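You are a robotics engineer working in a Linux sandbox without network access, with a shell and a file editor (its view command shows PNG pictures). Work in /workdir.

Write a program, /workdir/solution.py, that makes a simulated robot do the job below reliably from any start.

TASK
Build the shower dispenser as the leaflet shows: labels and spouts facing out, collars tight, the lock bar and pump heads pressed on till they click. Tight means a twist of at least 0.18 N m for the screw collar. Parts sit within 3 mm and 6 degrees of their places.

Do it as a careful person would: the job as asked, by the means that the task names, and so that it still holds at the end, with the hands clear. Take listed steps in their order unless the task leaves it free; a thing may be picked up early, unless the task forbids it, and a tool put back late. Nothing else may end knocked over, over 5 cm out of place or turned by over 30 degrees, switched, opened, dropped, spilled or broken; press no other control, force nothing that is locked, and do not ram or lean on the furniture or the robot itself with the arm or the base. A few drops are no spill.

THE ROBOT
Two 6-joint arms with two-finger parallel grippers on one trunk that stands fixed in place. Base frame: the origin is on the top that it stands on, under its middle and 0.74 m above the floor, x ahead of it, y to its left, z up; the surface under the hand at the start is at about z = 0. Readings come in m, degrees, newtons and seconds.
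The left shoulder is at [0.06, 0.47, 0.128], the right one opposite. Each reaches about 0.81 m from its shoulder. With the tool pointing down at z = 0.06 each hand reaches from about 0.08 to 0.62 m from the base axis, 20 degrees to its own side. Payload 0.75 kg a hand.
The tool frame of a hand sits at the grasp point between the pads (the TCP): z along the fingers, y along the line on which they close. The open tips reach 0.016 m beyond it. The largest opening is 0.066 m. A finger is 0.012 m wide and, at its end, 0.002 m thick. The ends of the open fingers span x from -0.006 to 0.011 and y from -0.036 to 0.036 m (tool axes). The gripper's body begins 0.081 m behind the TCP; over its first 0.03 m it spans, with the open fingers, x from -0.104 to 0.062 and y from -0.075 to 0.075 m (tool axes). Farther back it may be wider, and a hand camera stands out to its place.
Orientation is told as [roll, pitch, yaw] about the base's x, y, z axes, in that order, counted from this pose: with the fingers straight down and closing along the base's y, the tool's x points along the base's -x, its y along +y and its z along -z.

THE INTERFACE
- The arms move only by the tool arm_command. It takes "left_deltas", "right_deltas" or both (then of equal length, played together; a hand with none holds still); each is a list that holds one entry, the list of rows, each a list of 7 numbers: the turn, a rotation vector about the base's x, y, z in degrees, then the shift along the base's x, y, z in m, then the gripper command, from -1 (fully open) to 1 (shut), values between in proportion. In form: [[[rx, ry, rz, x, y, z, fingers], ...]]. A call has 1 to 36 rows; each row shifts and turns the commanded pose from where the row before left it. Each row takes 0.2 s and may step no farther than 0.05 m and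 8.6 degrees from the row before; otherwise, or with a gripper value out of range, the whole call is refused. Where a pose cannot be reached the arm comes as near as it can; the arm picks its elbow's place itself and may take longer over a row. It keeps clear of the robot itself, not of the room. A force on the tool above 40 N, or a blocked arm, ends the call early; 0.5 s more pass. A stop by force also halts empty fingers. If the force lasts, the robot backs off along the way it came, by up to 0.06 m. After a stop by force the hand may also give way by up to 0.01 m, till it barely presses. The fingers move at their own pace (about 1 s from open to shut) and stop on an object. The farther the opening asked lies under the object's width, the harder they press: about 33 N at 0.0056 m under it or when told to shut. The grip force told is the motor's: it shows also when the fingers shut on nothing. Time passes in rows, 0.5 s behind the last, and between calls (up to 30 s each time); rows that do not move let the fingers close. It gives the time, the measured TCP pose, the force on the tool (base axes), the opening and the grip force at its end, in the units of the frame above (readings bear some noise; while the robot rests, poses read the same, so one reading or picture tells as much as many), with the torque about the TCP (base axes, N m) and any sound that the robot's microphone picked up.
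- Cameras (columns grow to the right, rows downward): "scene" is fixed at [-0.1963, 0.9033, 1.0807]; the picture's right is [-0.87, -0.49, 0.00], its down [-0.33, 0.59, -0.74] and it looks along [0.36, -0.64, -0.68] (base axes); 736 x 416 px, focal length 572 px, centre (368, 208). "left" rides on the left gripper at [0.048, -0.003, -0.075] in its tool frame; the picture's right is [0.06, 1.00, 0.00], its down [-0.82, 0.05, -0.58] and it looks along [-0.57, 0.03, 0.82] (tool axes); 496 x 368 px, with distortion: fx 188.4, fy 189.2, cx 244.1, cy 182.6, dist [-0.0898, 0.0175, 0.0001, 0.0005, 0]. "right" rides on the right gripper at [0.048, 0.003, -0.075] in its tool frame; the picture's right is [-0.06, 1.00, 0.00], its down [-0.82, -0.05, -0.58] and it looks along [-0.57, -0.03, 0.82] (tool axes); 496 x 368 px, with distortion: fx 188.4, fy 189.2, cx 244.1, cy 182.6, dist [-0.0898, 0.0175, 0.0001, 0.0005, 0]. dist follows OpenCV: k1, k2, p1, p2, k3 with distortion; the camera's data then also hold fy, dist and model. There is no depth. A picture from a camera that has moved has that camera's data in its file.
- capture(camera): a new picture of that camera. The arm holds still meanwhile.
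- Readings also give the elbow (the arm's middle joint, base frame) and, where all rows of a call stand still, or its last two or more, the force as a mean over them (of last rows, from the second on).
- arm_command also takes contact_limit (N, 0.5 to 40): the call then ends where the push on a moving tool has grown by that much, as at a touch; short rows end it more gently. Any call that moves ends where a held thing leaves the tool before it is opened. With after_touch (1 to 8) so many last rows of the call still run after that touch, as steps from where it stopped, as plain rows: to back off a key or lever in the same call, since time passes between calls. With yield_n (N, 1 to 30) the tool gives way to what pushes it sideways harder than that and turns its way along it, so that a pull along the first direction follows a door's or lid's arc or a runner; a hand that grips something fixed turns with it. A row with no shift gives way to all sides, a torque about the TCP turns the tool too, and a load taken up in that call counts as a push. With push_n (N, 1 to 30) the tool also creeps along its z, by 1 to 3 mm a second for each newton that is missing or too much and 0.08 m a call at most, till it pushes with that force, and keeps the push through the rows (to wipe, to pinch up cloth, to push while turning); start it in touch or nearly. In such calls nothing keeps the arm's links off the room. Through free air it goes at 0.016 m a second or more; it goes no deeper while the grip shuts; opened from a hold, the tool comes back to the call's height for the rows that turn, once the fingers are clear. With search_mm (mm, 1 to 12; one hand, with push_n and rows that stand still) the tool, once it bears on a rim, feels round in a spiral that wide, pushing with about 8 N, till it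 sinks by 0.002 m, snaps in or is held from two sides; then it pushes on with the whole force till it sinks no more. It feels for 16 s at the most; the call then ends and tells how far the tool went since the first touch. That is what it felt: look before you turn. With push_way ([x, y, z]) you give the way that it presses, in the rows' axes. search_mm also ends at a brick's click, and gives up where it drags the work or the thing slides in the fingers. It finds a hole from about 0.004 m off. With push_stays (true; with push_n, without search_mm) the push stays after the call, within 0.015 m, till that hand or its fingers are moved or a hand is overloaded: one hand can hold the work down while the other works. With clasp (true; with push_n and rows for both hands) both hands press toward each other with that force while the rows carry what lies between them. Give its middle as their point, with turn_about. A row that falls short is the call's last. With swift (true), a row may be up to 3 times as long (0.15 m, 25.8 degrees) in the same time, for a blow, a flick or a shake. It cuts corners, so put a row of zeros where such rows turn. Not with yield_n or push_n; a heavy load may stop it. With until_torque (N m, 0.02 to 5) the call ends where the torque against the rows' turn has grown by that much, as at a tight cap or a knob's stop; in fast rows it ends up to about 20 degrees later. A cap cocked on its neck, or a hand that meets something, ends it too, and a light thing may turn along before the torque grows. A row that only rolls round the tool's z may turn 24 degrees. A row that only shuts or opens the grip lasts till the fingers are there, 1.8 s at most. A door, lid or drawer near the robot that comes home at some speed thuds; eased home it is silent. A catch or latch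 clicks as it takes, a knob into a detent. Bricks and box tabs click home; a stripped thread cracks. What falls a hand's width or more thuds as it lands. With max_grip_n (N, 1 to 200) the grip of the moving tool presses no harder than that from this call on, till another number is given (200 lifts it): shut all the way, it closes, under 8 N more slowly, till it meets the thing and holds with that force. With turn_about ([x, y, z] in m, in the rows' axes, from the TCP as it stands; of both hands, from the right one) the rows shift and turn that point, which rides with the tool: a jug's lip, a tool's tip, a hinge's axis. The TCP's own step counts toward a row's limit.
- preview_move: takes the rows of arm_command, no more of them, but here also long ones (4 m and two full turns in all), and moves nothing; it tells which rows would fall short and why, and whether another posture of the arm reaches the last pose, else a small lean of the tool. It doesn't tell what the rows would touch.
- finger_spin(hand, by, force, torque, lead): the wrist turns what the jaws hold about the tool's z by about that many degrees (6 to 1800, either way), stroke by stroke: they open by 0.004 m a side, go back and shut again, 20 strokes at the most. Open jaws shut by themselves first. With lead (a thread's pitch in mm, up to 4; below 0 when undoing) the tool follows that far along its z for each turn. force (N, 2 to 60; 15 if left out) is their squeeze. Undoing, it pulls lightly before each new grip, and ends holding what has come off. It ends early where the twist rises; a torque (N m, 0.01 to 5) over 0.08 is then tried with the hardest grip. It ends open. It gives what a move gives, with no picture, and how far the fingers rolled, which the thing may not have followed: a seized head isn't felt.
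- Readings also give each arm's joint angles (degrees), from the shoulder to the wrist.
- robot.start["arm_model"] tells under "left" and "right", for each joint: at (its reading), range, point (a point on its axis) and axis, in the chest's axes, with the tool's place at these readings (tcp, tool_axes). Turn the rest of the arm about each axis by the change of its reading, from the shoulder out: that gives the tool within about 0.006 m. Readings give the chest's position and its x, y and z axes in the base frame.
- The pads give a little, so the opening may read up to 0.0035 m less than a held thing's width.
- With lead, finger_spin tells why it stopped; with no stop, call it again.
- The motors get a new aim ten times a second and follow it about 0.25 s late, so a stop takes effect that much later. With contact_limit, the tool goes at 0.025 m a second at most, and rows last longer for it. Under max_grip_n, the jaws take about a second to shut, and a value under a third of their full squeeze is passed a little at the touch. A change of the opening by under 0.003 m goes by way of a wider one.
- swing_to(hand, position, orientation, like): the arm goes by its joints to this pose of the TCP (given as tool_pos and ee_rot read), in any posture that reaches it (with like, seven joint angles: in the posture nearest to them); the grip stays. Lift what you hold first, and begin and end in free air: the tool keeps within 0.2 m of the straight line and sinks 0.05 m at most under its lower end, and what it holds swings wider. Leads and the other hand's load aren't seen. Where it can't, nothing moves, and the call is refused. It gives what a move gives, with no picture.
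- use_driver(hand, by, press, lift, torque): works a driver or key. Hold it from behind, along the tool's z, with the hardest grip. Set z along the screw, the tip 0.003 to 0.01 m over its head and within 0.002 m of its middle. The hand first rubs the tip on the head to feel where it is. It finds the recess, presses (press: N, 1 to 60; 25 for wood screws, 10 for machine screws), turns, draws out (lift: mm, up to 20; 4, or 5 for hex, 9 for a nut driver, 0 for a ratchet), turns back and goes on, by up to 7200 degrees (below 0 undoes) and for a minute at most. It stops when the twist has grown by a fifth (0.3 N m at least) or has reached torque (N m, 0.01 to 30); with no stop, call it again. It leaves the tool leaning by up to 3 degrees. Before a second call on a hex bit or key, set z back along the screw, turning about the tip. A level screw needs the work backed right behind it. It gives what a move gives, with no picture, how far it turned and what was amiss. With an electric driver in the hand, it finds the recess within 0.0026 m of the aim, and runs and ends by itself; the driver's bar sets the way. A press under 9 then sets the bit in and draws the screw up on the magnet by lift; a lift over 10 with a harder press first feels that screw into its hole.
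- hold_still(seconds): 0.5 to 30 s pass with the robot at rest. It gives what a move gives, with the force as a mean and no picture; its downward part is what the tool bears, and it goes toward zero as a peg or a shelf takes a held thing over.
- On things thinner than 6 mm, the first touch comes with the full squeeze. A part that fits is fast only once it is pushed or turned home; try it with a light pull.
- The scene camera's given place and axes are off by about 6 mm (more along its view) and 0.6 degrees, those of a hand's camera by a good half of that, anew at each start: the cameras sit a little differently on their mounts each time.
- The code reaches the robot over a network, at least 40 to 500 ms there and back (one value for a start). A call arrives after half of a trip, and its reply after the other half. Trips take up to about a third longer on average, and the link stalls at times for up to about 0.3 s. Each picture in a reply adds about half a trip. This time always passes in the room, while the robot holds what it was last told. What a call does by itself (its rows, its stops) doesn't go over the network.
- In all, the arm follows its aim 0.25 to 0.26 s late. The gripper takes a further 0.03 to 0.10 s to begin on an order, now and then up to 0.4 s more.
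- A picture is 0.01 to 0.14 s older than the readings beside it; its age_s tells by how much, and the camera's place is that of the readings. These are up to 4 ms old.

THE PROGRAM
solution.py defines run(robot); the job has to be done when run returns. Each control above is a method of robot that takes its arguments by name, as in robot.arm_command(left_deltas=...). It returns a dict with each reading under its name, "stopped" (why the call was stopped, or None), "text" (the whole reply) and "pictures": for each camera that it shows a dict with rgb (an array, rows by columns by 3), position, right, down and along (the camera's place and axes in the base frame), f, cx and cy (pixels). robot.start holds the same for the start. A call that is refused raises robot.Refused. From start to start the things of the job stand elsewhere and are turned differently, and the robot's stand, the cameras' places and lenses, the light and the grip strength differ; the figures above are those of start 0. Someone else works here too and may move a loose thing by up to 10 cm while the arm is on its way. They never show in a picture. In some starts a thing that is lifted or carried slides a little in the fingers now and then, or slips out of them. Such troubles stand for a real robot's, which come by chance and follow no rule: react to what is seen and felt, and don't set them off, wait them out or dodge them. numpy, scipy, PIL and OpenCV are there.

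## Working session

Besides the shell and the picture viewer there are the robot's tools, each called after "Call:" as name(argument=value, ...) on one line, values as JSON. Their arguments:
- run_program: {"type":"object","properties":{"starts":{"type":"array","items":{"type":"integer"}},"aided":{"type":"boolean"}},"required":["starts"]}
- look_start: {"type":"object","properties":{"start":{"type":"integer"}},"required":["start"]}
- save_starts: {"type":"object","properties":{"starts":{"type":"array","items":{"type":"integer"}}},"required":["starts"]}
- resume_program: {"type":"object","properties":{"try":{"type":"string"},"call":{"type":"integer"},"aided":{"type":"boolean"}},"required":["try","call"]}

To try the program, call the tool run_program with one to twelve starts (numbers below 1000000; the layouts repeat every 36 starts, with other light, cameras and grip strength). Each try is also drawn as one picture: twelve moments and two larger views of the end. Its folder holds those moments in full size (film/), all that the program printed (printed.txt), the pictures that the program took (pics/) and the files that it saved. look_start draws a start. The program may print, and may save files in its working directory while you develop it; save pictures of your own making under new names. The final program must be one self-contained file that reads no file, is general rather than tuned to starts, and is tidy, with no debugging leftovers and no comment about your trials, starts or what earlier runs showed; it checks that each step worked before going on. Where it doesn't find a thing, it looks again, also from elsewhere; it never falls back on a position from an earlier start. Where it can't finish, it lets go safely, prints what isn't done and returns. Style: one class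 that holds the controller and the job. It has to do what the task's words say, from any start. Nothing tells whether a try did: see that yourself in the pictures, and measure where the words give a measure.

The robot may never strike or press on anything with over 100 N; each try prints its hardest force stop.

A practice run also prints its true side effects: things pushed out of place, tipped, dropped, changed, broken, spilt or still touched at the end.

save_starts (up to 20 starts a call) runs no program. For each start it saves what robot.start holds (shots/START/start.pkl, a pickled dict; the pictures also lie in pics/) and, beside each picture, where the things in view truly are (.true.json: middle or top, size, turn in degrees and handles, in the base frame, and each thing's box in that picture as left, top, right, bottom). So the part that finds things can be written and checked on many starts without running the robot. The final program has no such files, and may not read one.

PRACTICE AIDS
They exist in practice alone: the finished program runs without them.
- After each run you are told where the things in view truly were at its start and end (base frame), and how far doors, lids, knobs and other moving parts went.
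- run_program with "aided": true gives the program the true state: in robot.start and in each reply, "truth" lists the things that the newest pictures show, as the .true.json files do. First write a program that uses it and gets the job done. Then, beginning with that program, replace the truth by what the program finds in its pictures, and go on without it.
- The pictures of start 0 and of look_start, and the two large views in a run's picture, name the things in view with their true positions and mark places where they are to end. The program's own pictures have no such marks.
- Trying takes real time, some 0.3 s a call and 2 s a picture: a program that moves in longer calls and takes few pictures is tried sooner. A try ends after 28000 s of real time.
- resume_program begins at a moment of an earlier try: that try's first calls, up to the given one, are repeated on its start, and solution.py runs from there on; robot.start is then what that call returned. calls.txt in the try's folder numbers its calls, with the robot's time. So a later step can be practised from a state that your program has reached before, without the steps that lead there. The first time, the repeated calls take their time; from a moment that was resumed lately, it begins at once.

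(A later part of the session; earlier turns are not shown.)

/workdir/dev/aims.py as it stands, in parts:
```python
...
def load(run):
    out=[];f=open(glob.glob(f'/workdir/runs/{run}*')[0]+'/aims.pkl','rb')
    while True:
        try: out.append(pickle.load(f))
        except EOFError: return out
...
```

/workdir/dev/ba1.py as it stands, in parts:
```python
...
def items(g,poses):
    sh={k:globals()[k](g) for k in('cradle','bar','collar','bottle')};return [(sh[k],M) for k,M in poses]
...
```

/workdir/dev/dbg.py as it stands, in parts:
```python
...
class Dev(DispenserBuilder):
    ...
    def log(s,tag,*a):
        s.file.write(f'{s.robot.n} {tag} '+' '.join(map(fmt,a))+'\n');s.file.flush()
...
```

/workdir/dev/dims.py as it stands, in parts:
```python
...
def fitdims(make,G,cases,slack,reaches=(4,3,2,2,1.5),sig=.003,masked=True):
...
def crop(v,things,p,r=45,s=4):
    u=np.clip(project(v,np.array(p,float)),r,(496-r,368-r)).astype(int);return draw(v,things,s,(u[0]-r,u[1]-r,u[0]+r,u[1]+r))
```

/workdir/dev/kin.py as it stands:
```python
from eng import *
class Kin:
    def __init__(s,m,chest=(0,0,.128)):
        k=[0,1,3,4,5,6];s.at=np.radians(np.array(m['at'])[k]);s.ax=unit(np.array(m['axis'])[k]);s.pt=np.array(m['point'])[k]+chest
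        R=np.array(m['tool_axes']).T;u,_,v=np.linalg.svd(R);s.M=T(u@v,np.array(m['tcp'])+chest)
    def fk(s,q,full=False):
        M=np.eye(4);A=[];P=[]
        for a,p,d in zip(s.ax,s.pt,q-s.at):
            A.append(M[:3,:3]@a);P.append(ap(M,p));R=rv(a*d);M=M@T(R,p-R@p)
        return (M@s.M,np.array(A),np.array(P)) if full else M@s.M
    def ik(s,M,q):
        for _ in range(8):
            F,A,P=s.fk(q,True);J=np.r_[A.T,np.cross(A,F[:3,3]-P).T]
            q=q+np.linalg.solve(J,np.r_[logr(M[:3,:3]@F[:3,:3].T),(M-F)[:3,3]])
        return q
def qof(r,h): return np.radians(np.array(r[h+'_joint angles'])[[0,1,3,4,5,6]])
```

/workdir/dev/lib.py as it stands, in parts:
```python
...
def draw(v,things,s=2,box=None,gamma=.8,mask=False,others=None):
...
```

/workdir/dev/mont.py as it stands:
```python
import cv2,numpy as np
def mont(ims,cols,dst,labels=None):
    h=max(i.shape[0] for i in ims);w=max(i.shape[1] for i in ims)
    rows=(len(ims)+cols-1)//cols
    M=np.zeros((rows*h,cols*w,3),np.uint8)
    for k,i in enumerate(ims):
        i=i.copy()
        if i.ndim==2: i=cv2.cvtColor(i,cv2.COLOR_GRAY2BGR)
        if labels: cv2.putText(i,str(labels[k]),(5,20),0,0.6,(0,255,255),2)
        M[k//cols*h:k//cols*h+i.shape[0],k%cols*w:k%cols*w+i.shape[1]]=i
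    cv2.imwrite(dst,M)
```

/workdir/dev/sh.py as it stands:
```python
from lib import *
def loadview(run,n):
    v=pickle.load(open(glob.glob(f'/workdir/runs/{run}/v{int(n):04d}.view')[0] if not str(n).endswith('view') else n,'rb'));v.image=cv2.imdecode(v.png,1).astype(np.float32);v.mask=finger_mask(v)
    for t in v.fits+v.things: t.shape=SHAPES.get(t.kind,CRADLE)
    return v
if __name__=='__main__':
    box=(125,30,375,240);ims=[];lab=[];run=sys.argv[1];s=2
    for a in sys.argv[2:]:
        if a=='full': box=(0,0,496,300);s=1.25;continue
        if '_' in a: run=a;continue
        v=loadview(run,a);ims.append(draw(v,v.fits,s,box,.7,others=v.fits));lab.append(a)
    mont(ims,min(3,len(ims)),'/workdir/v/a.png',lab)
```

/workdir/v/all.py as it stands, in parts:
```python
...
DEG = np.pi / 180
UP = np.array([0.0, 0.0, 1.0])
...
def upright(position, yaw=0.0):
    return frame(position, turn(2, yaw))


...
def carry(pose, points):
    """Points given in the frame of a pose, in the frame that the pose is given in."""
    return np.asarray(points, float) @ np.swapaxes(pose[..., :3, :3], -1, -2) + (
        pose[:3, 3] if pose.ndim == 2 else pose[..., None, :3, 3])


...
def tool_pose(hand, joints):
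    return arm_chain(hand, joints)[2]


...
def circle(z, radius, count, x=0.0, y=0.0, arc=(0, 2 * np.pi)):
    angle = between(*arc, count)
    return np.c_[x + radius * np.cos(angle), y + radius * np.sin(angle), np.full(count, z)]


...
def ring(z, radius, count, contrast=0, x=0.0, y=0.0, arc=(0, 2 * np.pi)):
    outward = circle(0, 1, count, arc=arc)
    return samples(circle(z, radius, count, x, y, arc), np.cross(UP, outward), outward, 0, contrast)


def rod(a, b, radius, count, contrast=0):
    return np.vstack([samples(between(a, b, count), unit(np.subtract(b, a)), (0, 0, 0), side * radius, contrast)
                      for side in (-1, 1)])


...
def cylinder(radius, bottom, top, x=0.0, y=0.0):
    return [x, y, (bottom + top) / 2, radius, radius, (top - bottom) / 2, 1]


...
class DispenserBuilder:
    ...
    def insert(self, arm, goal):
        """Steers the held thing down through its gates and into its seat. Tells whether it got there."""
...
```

View /workdir/v/a.png

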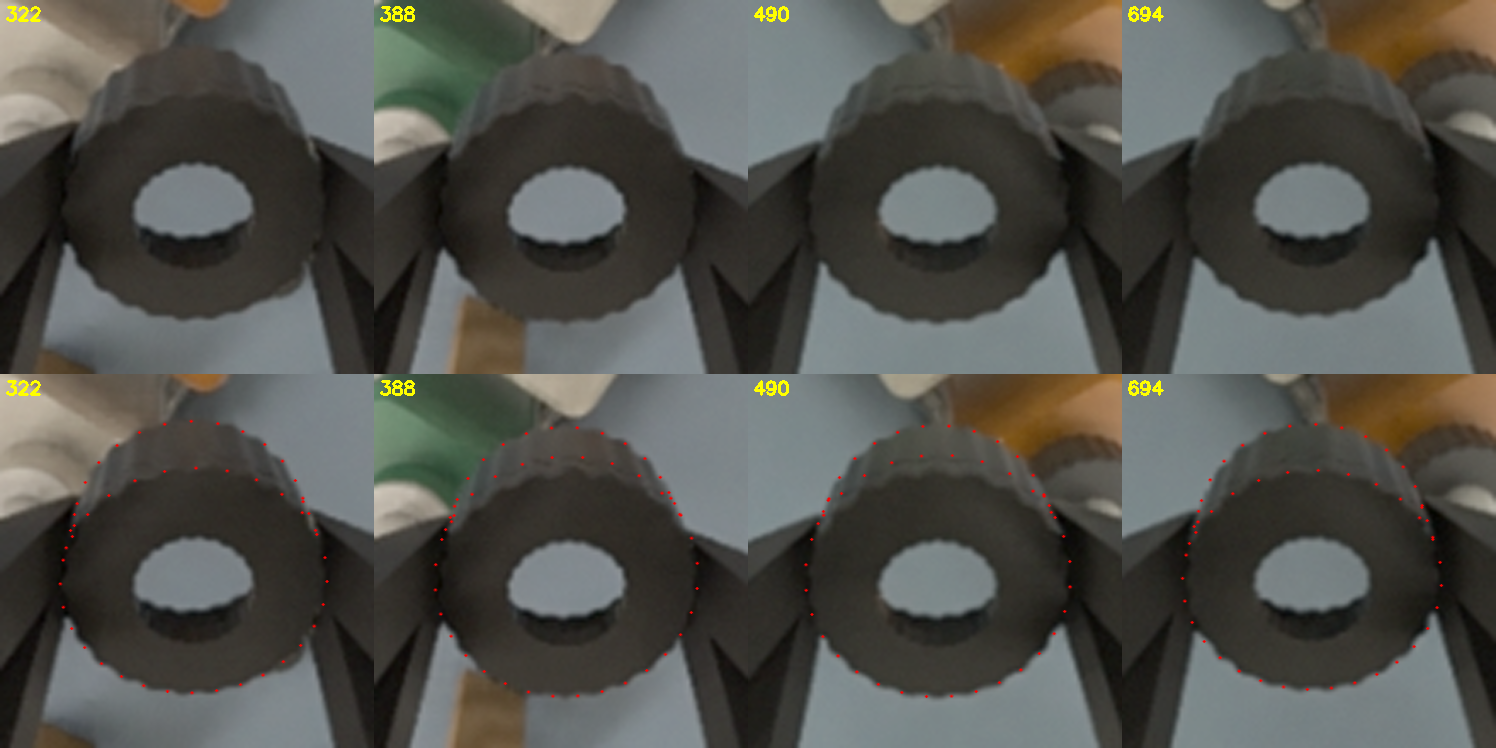

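```bash
cd /workdir; cat > dev/hcol.py <<'E'
from dims import *
import re
C=[]
for run in ('023_start0','023_start2','023_start4','023_start6','023_start11','023_start22'):
    for l in open(f'/workdir/runs/{run}/log.txt'):
        m=re.match(r'(\d+) (held|sight/reach_for) collar m(\S+)/.* t(\d+) z(\S+)',l)
        if m and int(m[4])<=0 and not .1<float(m[5])<.19:
            v=loadview(run,m[1]);f=[x for x in v.fits if x.kind=='collar'][0]
            C.append((upright(carry(f.pose,.01*UP)-.01*UP),[v],[]))
print(len(C))
def make(g):
    e=dict(bot=ring(g.z0,g.R,30,-1),rib=ring(g.z1,g.R,30,-1),plate=ring(.0185,g.Rp,30),side=rod((0,0,.003),(0,0,.016),g.R,3,-1),ht=ring(.0185,g.rh,16),hb=ring(g.z3,g.rh,16,1))
    s=[cylinder(g.R,g.z0,g.z3),*(cylinder(.0045,.014,.0185,x,y) for x,y,_ in circle(0,.0124,10))]
    return e,s
for G in (dict(z0=2,z1=17,R=17.2,Rp=16.3,rh=7.8,z3=15.5),dict(z0=1,z1=16.5,R=17.2,Rp=16.8,rh=7.5,z3=15)):
    S,poses=fitdims(make,G,C,[.7*DEG,.7*DEG,3*DEG,.002,.002,.001],reaches=(5,4,3,2.5,2,2,1.5,1.5,1.5),sig=.002)
print(np.array([p[2,3] for p in poses if p[2,3]<.05])*1e3)
ims=[crop(c[1][0],[Record(shape=S,pose=p)],carry(p,np.array([0,0,.01])),46,4) for c,p in list(zip(C,poses))[::7][:8]]
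mont(ims,4,'/workdir/v/a.png',['']*16)
E
python3 dev/hcol.py
```

```text
56
z0=1.09(0.13) z1=18.20(0.06) R=17.04(0.03) Rp=16.92(0.03) rh=7.56(0.02) z3=17.45(0.21)
bot:659/0.93 hb:873/0.28 ht:896/0.91 plate:1466/0.85 rib:1464/0.77 side:228/0.89
z0=1.10(0.13) z1=18.19(0.06) R=17.05(0.03) Rp=16.92(0.03) rh=7.59(0.03) z3=15.29(0.25)
bot:659/0.93 hb:737/0.27 ht:896/0.91 plate:1466/0.85 rib:1463/0.77 side:229/0.89
[-0.16 -0.2  -0.51 -0.32 -0.22  0.12  0.47 -0.26 -0.14 -0.05  0.07 -0.24 -0.38 -0.5  -0.7  -0.42 -0.65 -1.18 -1.42 -0.54 -0.52  0.42  0.4  -0.76 -0.66 -0.57 -0.46  0.59  0.64  0.1   0.11  0.25  0.34  0.7   0.68  0.27
  0.53]
```

View /workdir/v/a.png

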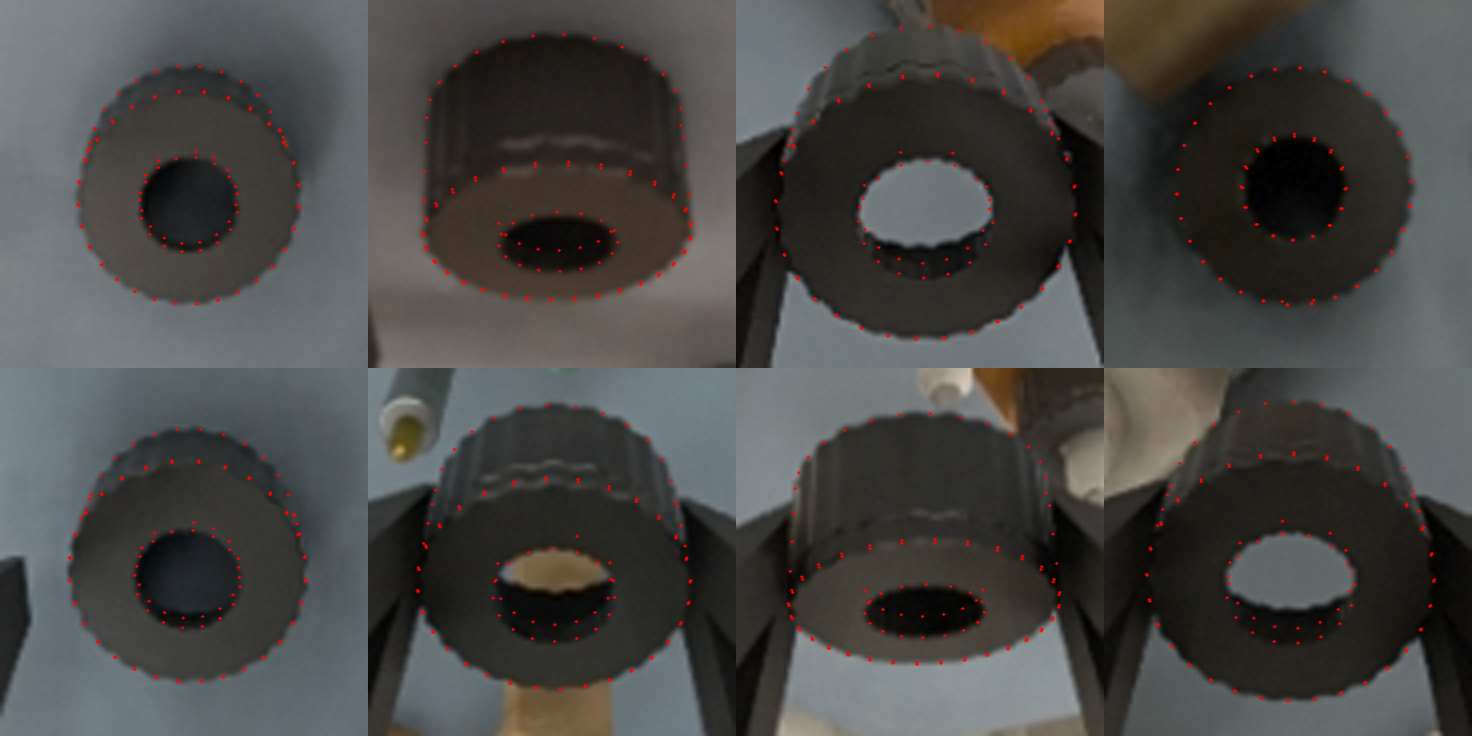

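```bash
cd /workdir; awk '$1>=228 && $1<=262' runs/023_start7/log.txt | cut -c1-130 | head -14; python3 - <<'E'
import sys;sys.path.insert(0,'dev')
from sh import *
import re
ns=[int(l.split()[0]) for l in open('/workdir/runs/023_start7/log.txt') if ' held pump' in l and 238<int(l.split()[0])<270][:4]
ims=[]
for n in ns:
    v=loadview('023_start7',n);ims.append(draw(v,v.fits[:1],2.6,(185,0,315,200),.7,others=v.fits[:1]))
mont(ims,4,'/workdir/v/a.png',list(map(str,ns)))
E
```

```text
229 lower (0.9 11.7) (0.5 -1.7) [ 0.1 -0.2  1.4]
230 shut 12.5 32.9
236 held pump m0.58/26 [-0.  -0.7  0.1] [-0.2  0.1  0.3] T [0.262, -0.06, 0.247] y180 t1 z0.164
236 sight/approach white m0.98/41 [-0.   0.1  0.2] [0.6 0.1 0.2] T [0.301, -0.051, 0.079] y-90 t0 z0.008
238 held pump m0.61/26 [ 0.3 -0.7 -0.1] [-0.3  0.1  0.4] T [0.3, -0.052, 0.241] y180 t2 z0.158
246 lower (0.4 18.0) (1.2 -2.0) [ 5.  11.   5.2]
247 held pump m0.82/39 [-2.3  7.7  1.7] [-1.5 -0.6 -1.1] T [0.301, -0.049, 0.218] y180 t3 z0.134
251 held pump m0.71/33 [ 0.  0. -0.] [-0.2  0.   0.1] T [0.266, -0.059, 0.249] y178 t6 z0.165
251 sight/approach white m0.93/44 [-0.2  0.   0.6] [ 1.9 -0.8  0.5] T [0.301, -0.051, 0.079] y-90 t0 z0.008
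253 held pump m0.72/32 [ 0.2  0.1 -0.2] [-0.1  0.1  0.1] T [0.308, -0.051, 0.243] y178 t6 z0.159
257 lower (1.1 17.4) (0.5 -1.8) [ 4.1 10.2  3.8]
258 held pump m0.66/32 [ 0.1  0.2 -0.1] [-0.   0.1  0.1] T [0.31, -0.049, 0.219] y178 t5 z0.136
259   # arm_command {'stopped': 'stopped in row 10 (right hand): the force on the tool passed its limit at 42 N (the readings are 
```

View /workdir/v/a.png

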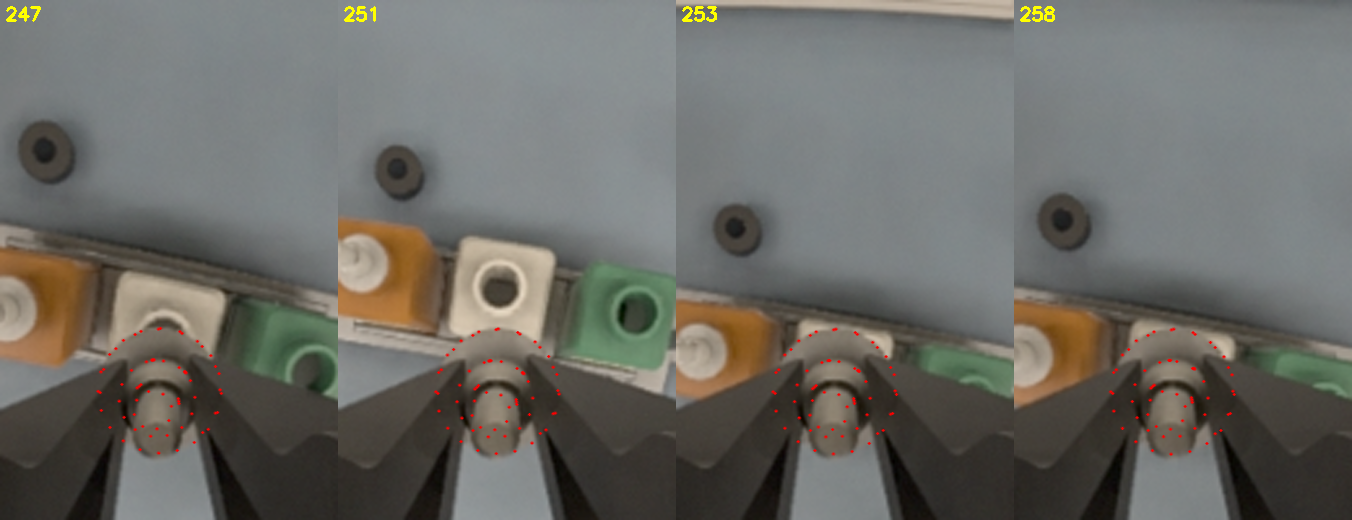

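```bash
cd /workdir; cat > dev/t.py <<'E'
from lib import *
R=[];A=[]
for d in sorted(glob.glob('/workdir/runs/023_start*')):
    f=open(d+'/aims.pkl','rb');seq=[]
    try:
        while 1: seq.append(pickle.load(f))
    except EOFError: pass
    free=None
    for n,h,c1,c2,q,l,a,q2,F in seq:
        if c2!='lower': free=None;continue
        dz=tool_pose(h,q2)[2,3]-tool_pose(h,q)[2,3];ask=tool_pose(h,a)[2,3]-tool_pose(h,q+l)[2,3]
        if free is not None: R.append((dz*1e3,ask*1e3,F[2]-free,F[2]))
        else: A.append((dz*1e3,ask*1e3,F[2]))
        free=F[2] if free is None else min(free,F[2])
R=np.array(R);A=np.array(A);ok=R[:,0]<.75*R[:,1]
print('free',ok.sum(),np.quantile(R[ok,2],[.5,.9,.99,1]),'abs',np.quantile(R[ok,3],[0,.01,.1,.5,.9,.99,1]))
ok=(R[:,0]>.4*R[:,1])&(R[:,1]<-2);print('held',ok.sum(),np.quantile(R[ok,2],[.1,.3,.5,.9]))
print('first',np.quantile(A[:,0]/A[:,1],[.01,.1,.5,.9]),np.quantile(A[:,2],[.01,.1,.5,.9,.99]))
E
python3 dev/t.py; grep -h "MOVE" runs/023*/log.txt | awk '{print $3, $6}' | sort | uniq -c | awk '{printf "%s%s:%s ", $2,$3,$1}'; echo; head -c 1200 dev/f1.py; head -c 900 shots/5/pics/000_scene.true.json
```

```text
free 559 [ 0.7   4.82 11.97 19.  ] abs [-3.4  -0.74  1.5   2.6   5.5  14.59 25.6 ]
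held 186 [ 1.9   6.    9.15 14.2 ]
first [0.03 0.28 0.76 1.17] [-2.04  0.8   2.4   4.02 10.87]
bar(0:5 bar(1:1 bar(7:2 collar(0:19 collar(1:2 collar(2:1 collar(3:3 collar(4:1 collar(7:1 collar(8:2 green(0:5 green(1:2 green(2:1 head(0:14 head(1:1 head(2:3 head(7:2 head(8:2 orange(0:7 orange(2:1 pump(0:4 pump(1:6 pump(2:2 pump(3:5 pump(4:5 pump(5:1 pump(7:3 white(0:4 white(1:2 white(4:1 white(7:1 
from kin import *
np.set_printoptions(suppress=True,linewidth=200)
L=pickle.load(open('runs/006_start35/log.pkl','rb'))
v=View(L[30]['pic']);X=inv(pose_of(L[30]['r'],'right'))@v.C;print(X[:3,3]);X[:3,3]=[.048,.0027,-.076]
op=[.0658,.0331,.0001]
D={'A':([(583,66),(680,824),(780,1584)],[(986,41),(884,812),None]),'B':([(597,115),(689,873),None],[(978,93),(881,862),None]),
'C':([(445,610),(585,1385),(742,2160)],[(1170,590),(1015,1375),(855,2150)]),
'H1':([(125,573),(365,1348),(652,2121)],[(1484,539),(1206,1328),(897,2116)]),'H3':([(327,684),(506,1458),(712,2226)],[(1288,666),(1091,1447),None]),
'E':([(398,620),(552,1392),(730,2165)],[(1216,601),(1046,1380),(862,2160)]),'F':([(85,470),(330,1240),(636,2010)],[(1520,420),(1226,1213),(897,2003)]),
'Fo':([None,(50,1232),(310,2005)],[None,(1560,1188),(1255,1978)]),'To':([None,(195,985),(410,1742)],[None,(1400,927),(1140,1708)]),
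'Mo':([None,(25,1160),(293,1900)],[None,(1580,1110),(1260,1890)]),'N':([(380,665),(541,1440),(725,2210)],[(1235,650),(1060,1430),(872,2208)]),
'Lo':([None,(-60,1400),(135,2290)],[None,None,(1425,2262)]),'knee':([(320,238),(495,997),(712,1755)],[(1255,192),(1062,970),(835,1748)])}
def f(x):
    C=move(X,np.r_[0,0,0,0,{"time_s": 0.0, "things": [{"name": "orange dispenser bottle", "centre": [0.102, -0.01, 0.071], "size": [0.05, 0.05, 0.141], "yaw": -145.0, "tilt": 0, "foot_top_z": [0.0, 0.141], "box": [371, 208, 391, 243]}, {"name": "dip tube pump", "centre": [0.345, -0.38, 0.094], "size": [0.026, 0.026, 0.165], "yaw": -90.0, "tilt": 0, "foot_top_z": [0.011, 0.176], "box": [344, 101, 351, 113]}, {"name": "white dispenser bottle", "centre": [0.472, 0.23, 0.071], "size": [0.05, 0.05, 0.141], "yaw": -68.0, "tilt": 0, "foot_top_z": [0.0, 0.141], "box": [221, 241, 251, 274]}, {"name": "dip tube pump", "centre": [0.345, -0.44, 0.094], "size": [0.026, 0.026, 0.165], "yaw": -90.0, "tilt": 0, "foot_top_z": [0.011, 0.176], "box": [349, 90, 357, 124]}, {"name": "green dispenser bottle", "centre": [0.332, 0.005, 0.071], "size": [0.05, 0.05, 0.141], "yaw": -17.0, "tilt": 0, "foot_top_z": [0.0, 0.141], "box": [297, 
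```

```bash
cd /workdir; cat > dev/ll.py <<'E'
"height left and force at the last lower of each insert: python3 dev/ll.py 023"
import sys,glob,re
o={}
for d in sorted(glob.glob(f'/workdir/runs/{sys.argv[1]}_start*')):
    kind=last=None
    for l in open(d+'/log.txt'):
        w=l.split()
        if w[1]=='held': kind=w[2] if w[2] in('collar','head','pump','bar') else 'bottle';
        m=re.match(r'\d+ lower \(.*?\) \((\S+) (\S+)\) \[(.*)\]',l)
        if m and kind: last='%.1f/%.0f'%(float(m[2])-1,float(m[3].split()[2]))
        if last and (w[1] in('press','sight/confirm') or 'sight/approach' in w[1]): o.setdefault(kind,[]).append(last+{'p':'P','s':''}[w[1][0]]+('R' if 'appr' in w[1] else ''));last=None
        if w[1]=='sight/confirm': kind=None
for k,v in o.items(): print(k,' '.join(sorted(v,key=lambda x:float(x.split('/')[0]))))
E
python3 dev/ll.py 023; grep -h "END.*head" runs/023*/log.txt | cut -d' ' -f5- | tr '\n' ';'
```

```text
bottle -0.7/21 0.7/14 0.8/7 0.8/10 1.1/10 1.2/17 1.2/16 1.2/12 1.3/14 1.3/19 1.4/15 1.5/18 1.5/16 1.6/15 1.7/15 1.9/13 2.0/12 2.1/3 2.1/14 2.1/19 2.1/16 2.4/15 2.9/17 3.3/9
pump -3.0/5R -2.8/4R -0.3/8 -0.2/12 -0.1/12 0.0/10 0.3/12 0.3/4 0.6/8 0.6/6 0.8/10 0.8/17 0.9/12 1.0/10 1.1/12 1.2/11 1.3/6 1.3/7 1.3/8 1.3/18 1.4/7 1.4/13 1.7/11 1.7/16 1.8/9 2.1/12 2.2/21 2.5/14
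collar -3.5/14 -2.7/26 -1.6/9 -1.6/21 -1.5/5 -1.5/7 -1.1/3 -1.1/8 -0.8/3 -0.7/11 -0.4/0 -0.4/4 -0.3/10 -0.2/8 -0.2/13 -0.2/7 -0.2/13 -0.1/13 0.2/14 0.3/8 0.3/10 1.2/12 1.6/14 4.7/18P 5.2/18P 8.1/20P 8.7/10P 9.3/18P 9.7/7P 10.6/16P 11.1/13P 11.6/13P 17.4/17P 22.1/2P 25.7/17P 28.0/40P 44.2/10
bar -0.6/13 -0.5/1R -0.4/10 -0.3/8 0.1/8 0.1/12 0.6/10 3.1/16
head -1.0/9 -0.4/9 -0.3/14 -0.1/11 0.0/11 0.1/12 0.2/8 0.3/12 0.3/12 0.4/15 0.7/8 0.7/11 0.7/12 0.8/14 1.0/16 1.0/15 1.1/10 1.5/7 1.6/13 2.1/10 3.1/18
[0.238, 0.083, 0.187] -90.0 0 [0.176, 0.197];[0.237, 0.149, 0.186] -88.0 0 [0.176, 0.197];[0.237, 0.218, 0.186] -92.0 1 [0.175, 0.197];[0.288, 0.067, 0.186] -88.0 0 [0.176, 0.197];[0.288, 0.0, 0.188] -88.0 1 [0.177, 0.198];[0.287, -0.068, 0.187] -92.0 0 [0.177, 0.198];[0.238, -0.118, 0.186] -90.0 1 [0.175, 0.197];[0.237, 0.018, 0.187] -89.0 1 [0.176, 0.198];[0.237, -0.049, 0.186] -90.0 1 [0.175, 0.197];[0.287, 0.167, 0.186] -91.0 1 [0.175, 0.197];[0.288, 0.031, 0.187] -89.0 2 [0.176, 0.198];[0.287, 0.1, 0.186] -89.0 1 [0.175, 0.197];[0.237, -0.081, 0.187] -92.0 1 [0.176, 0.198];[0.237, -0.149, 0.186] -92.0 1 [0.175, 0.197];[0.238, -0.218, 0.186] -92.0 1 [0.175, 0.197];[0.145, -0.242, 0.011] -153.0 0 [0.0, 0.021];[0.273, -0.598, 0.011] 81.0 0 [0.0, 0.021];[0.362, -0.261, 0.011] 169.0 0 [0.0, 0.021];[0.287, 0.099, 0.186] -86.0 2 [0.174, 0.197];[0.288, 0.167, 0.186] -90.0 0 [0.175, 0.197];[0.287, 0.033, 0.186] -92.0 2 [0.174, 0.197];[0.219, -0.35, 0.011] -96.0 0 [0.0, 0.021];[0.29, -0.385, 0.011] 157.0 0 [0.0, 0.021];
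```

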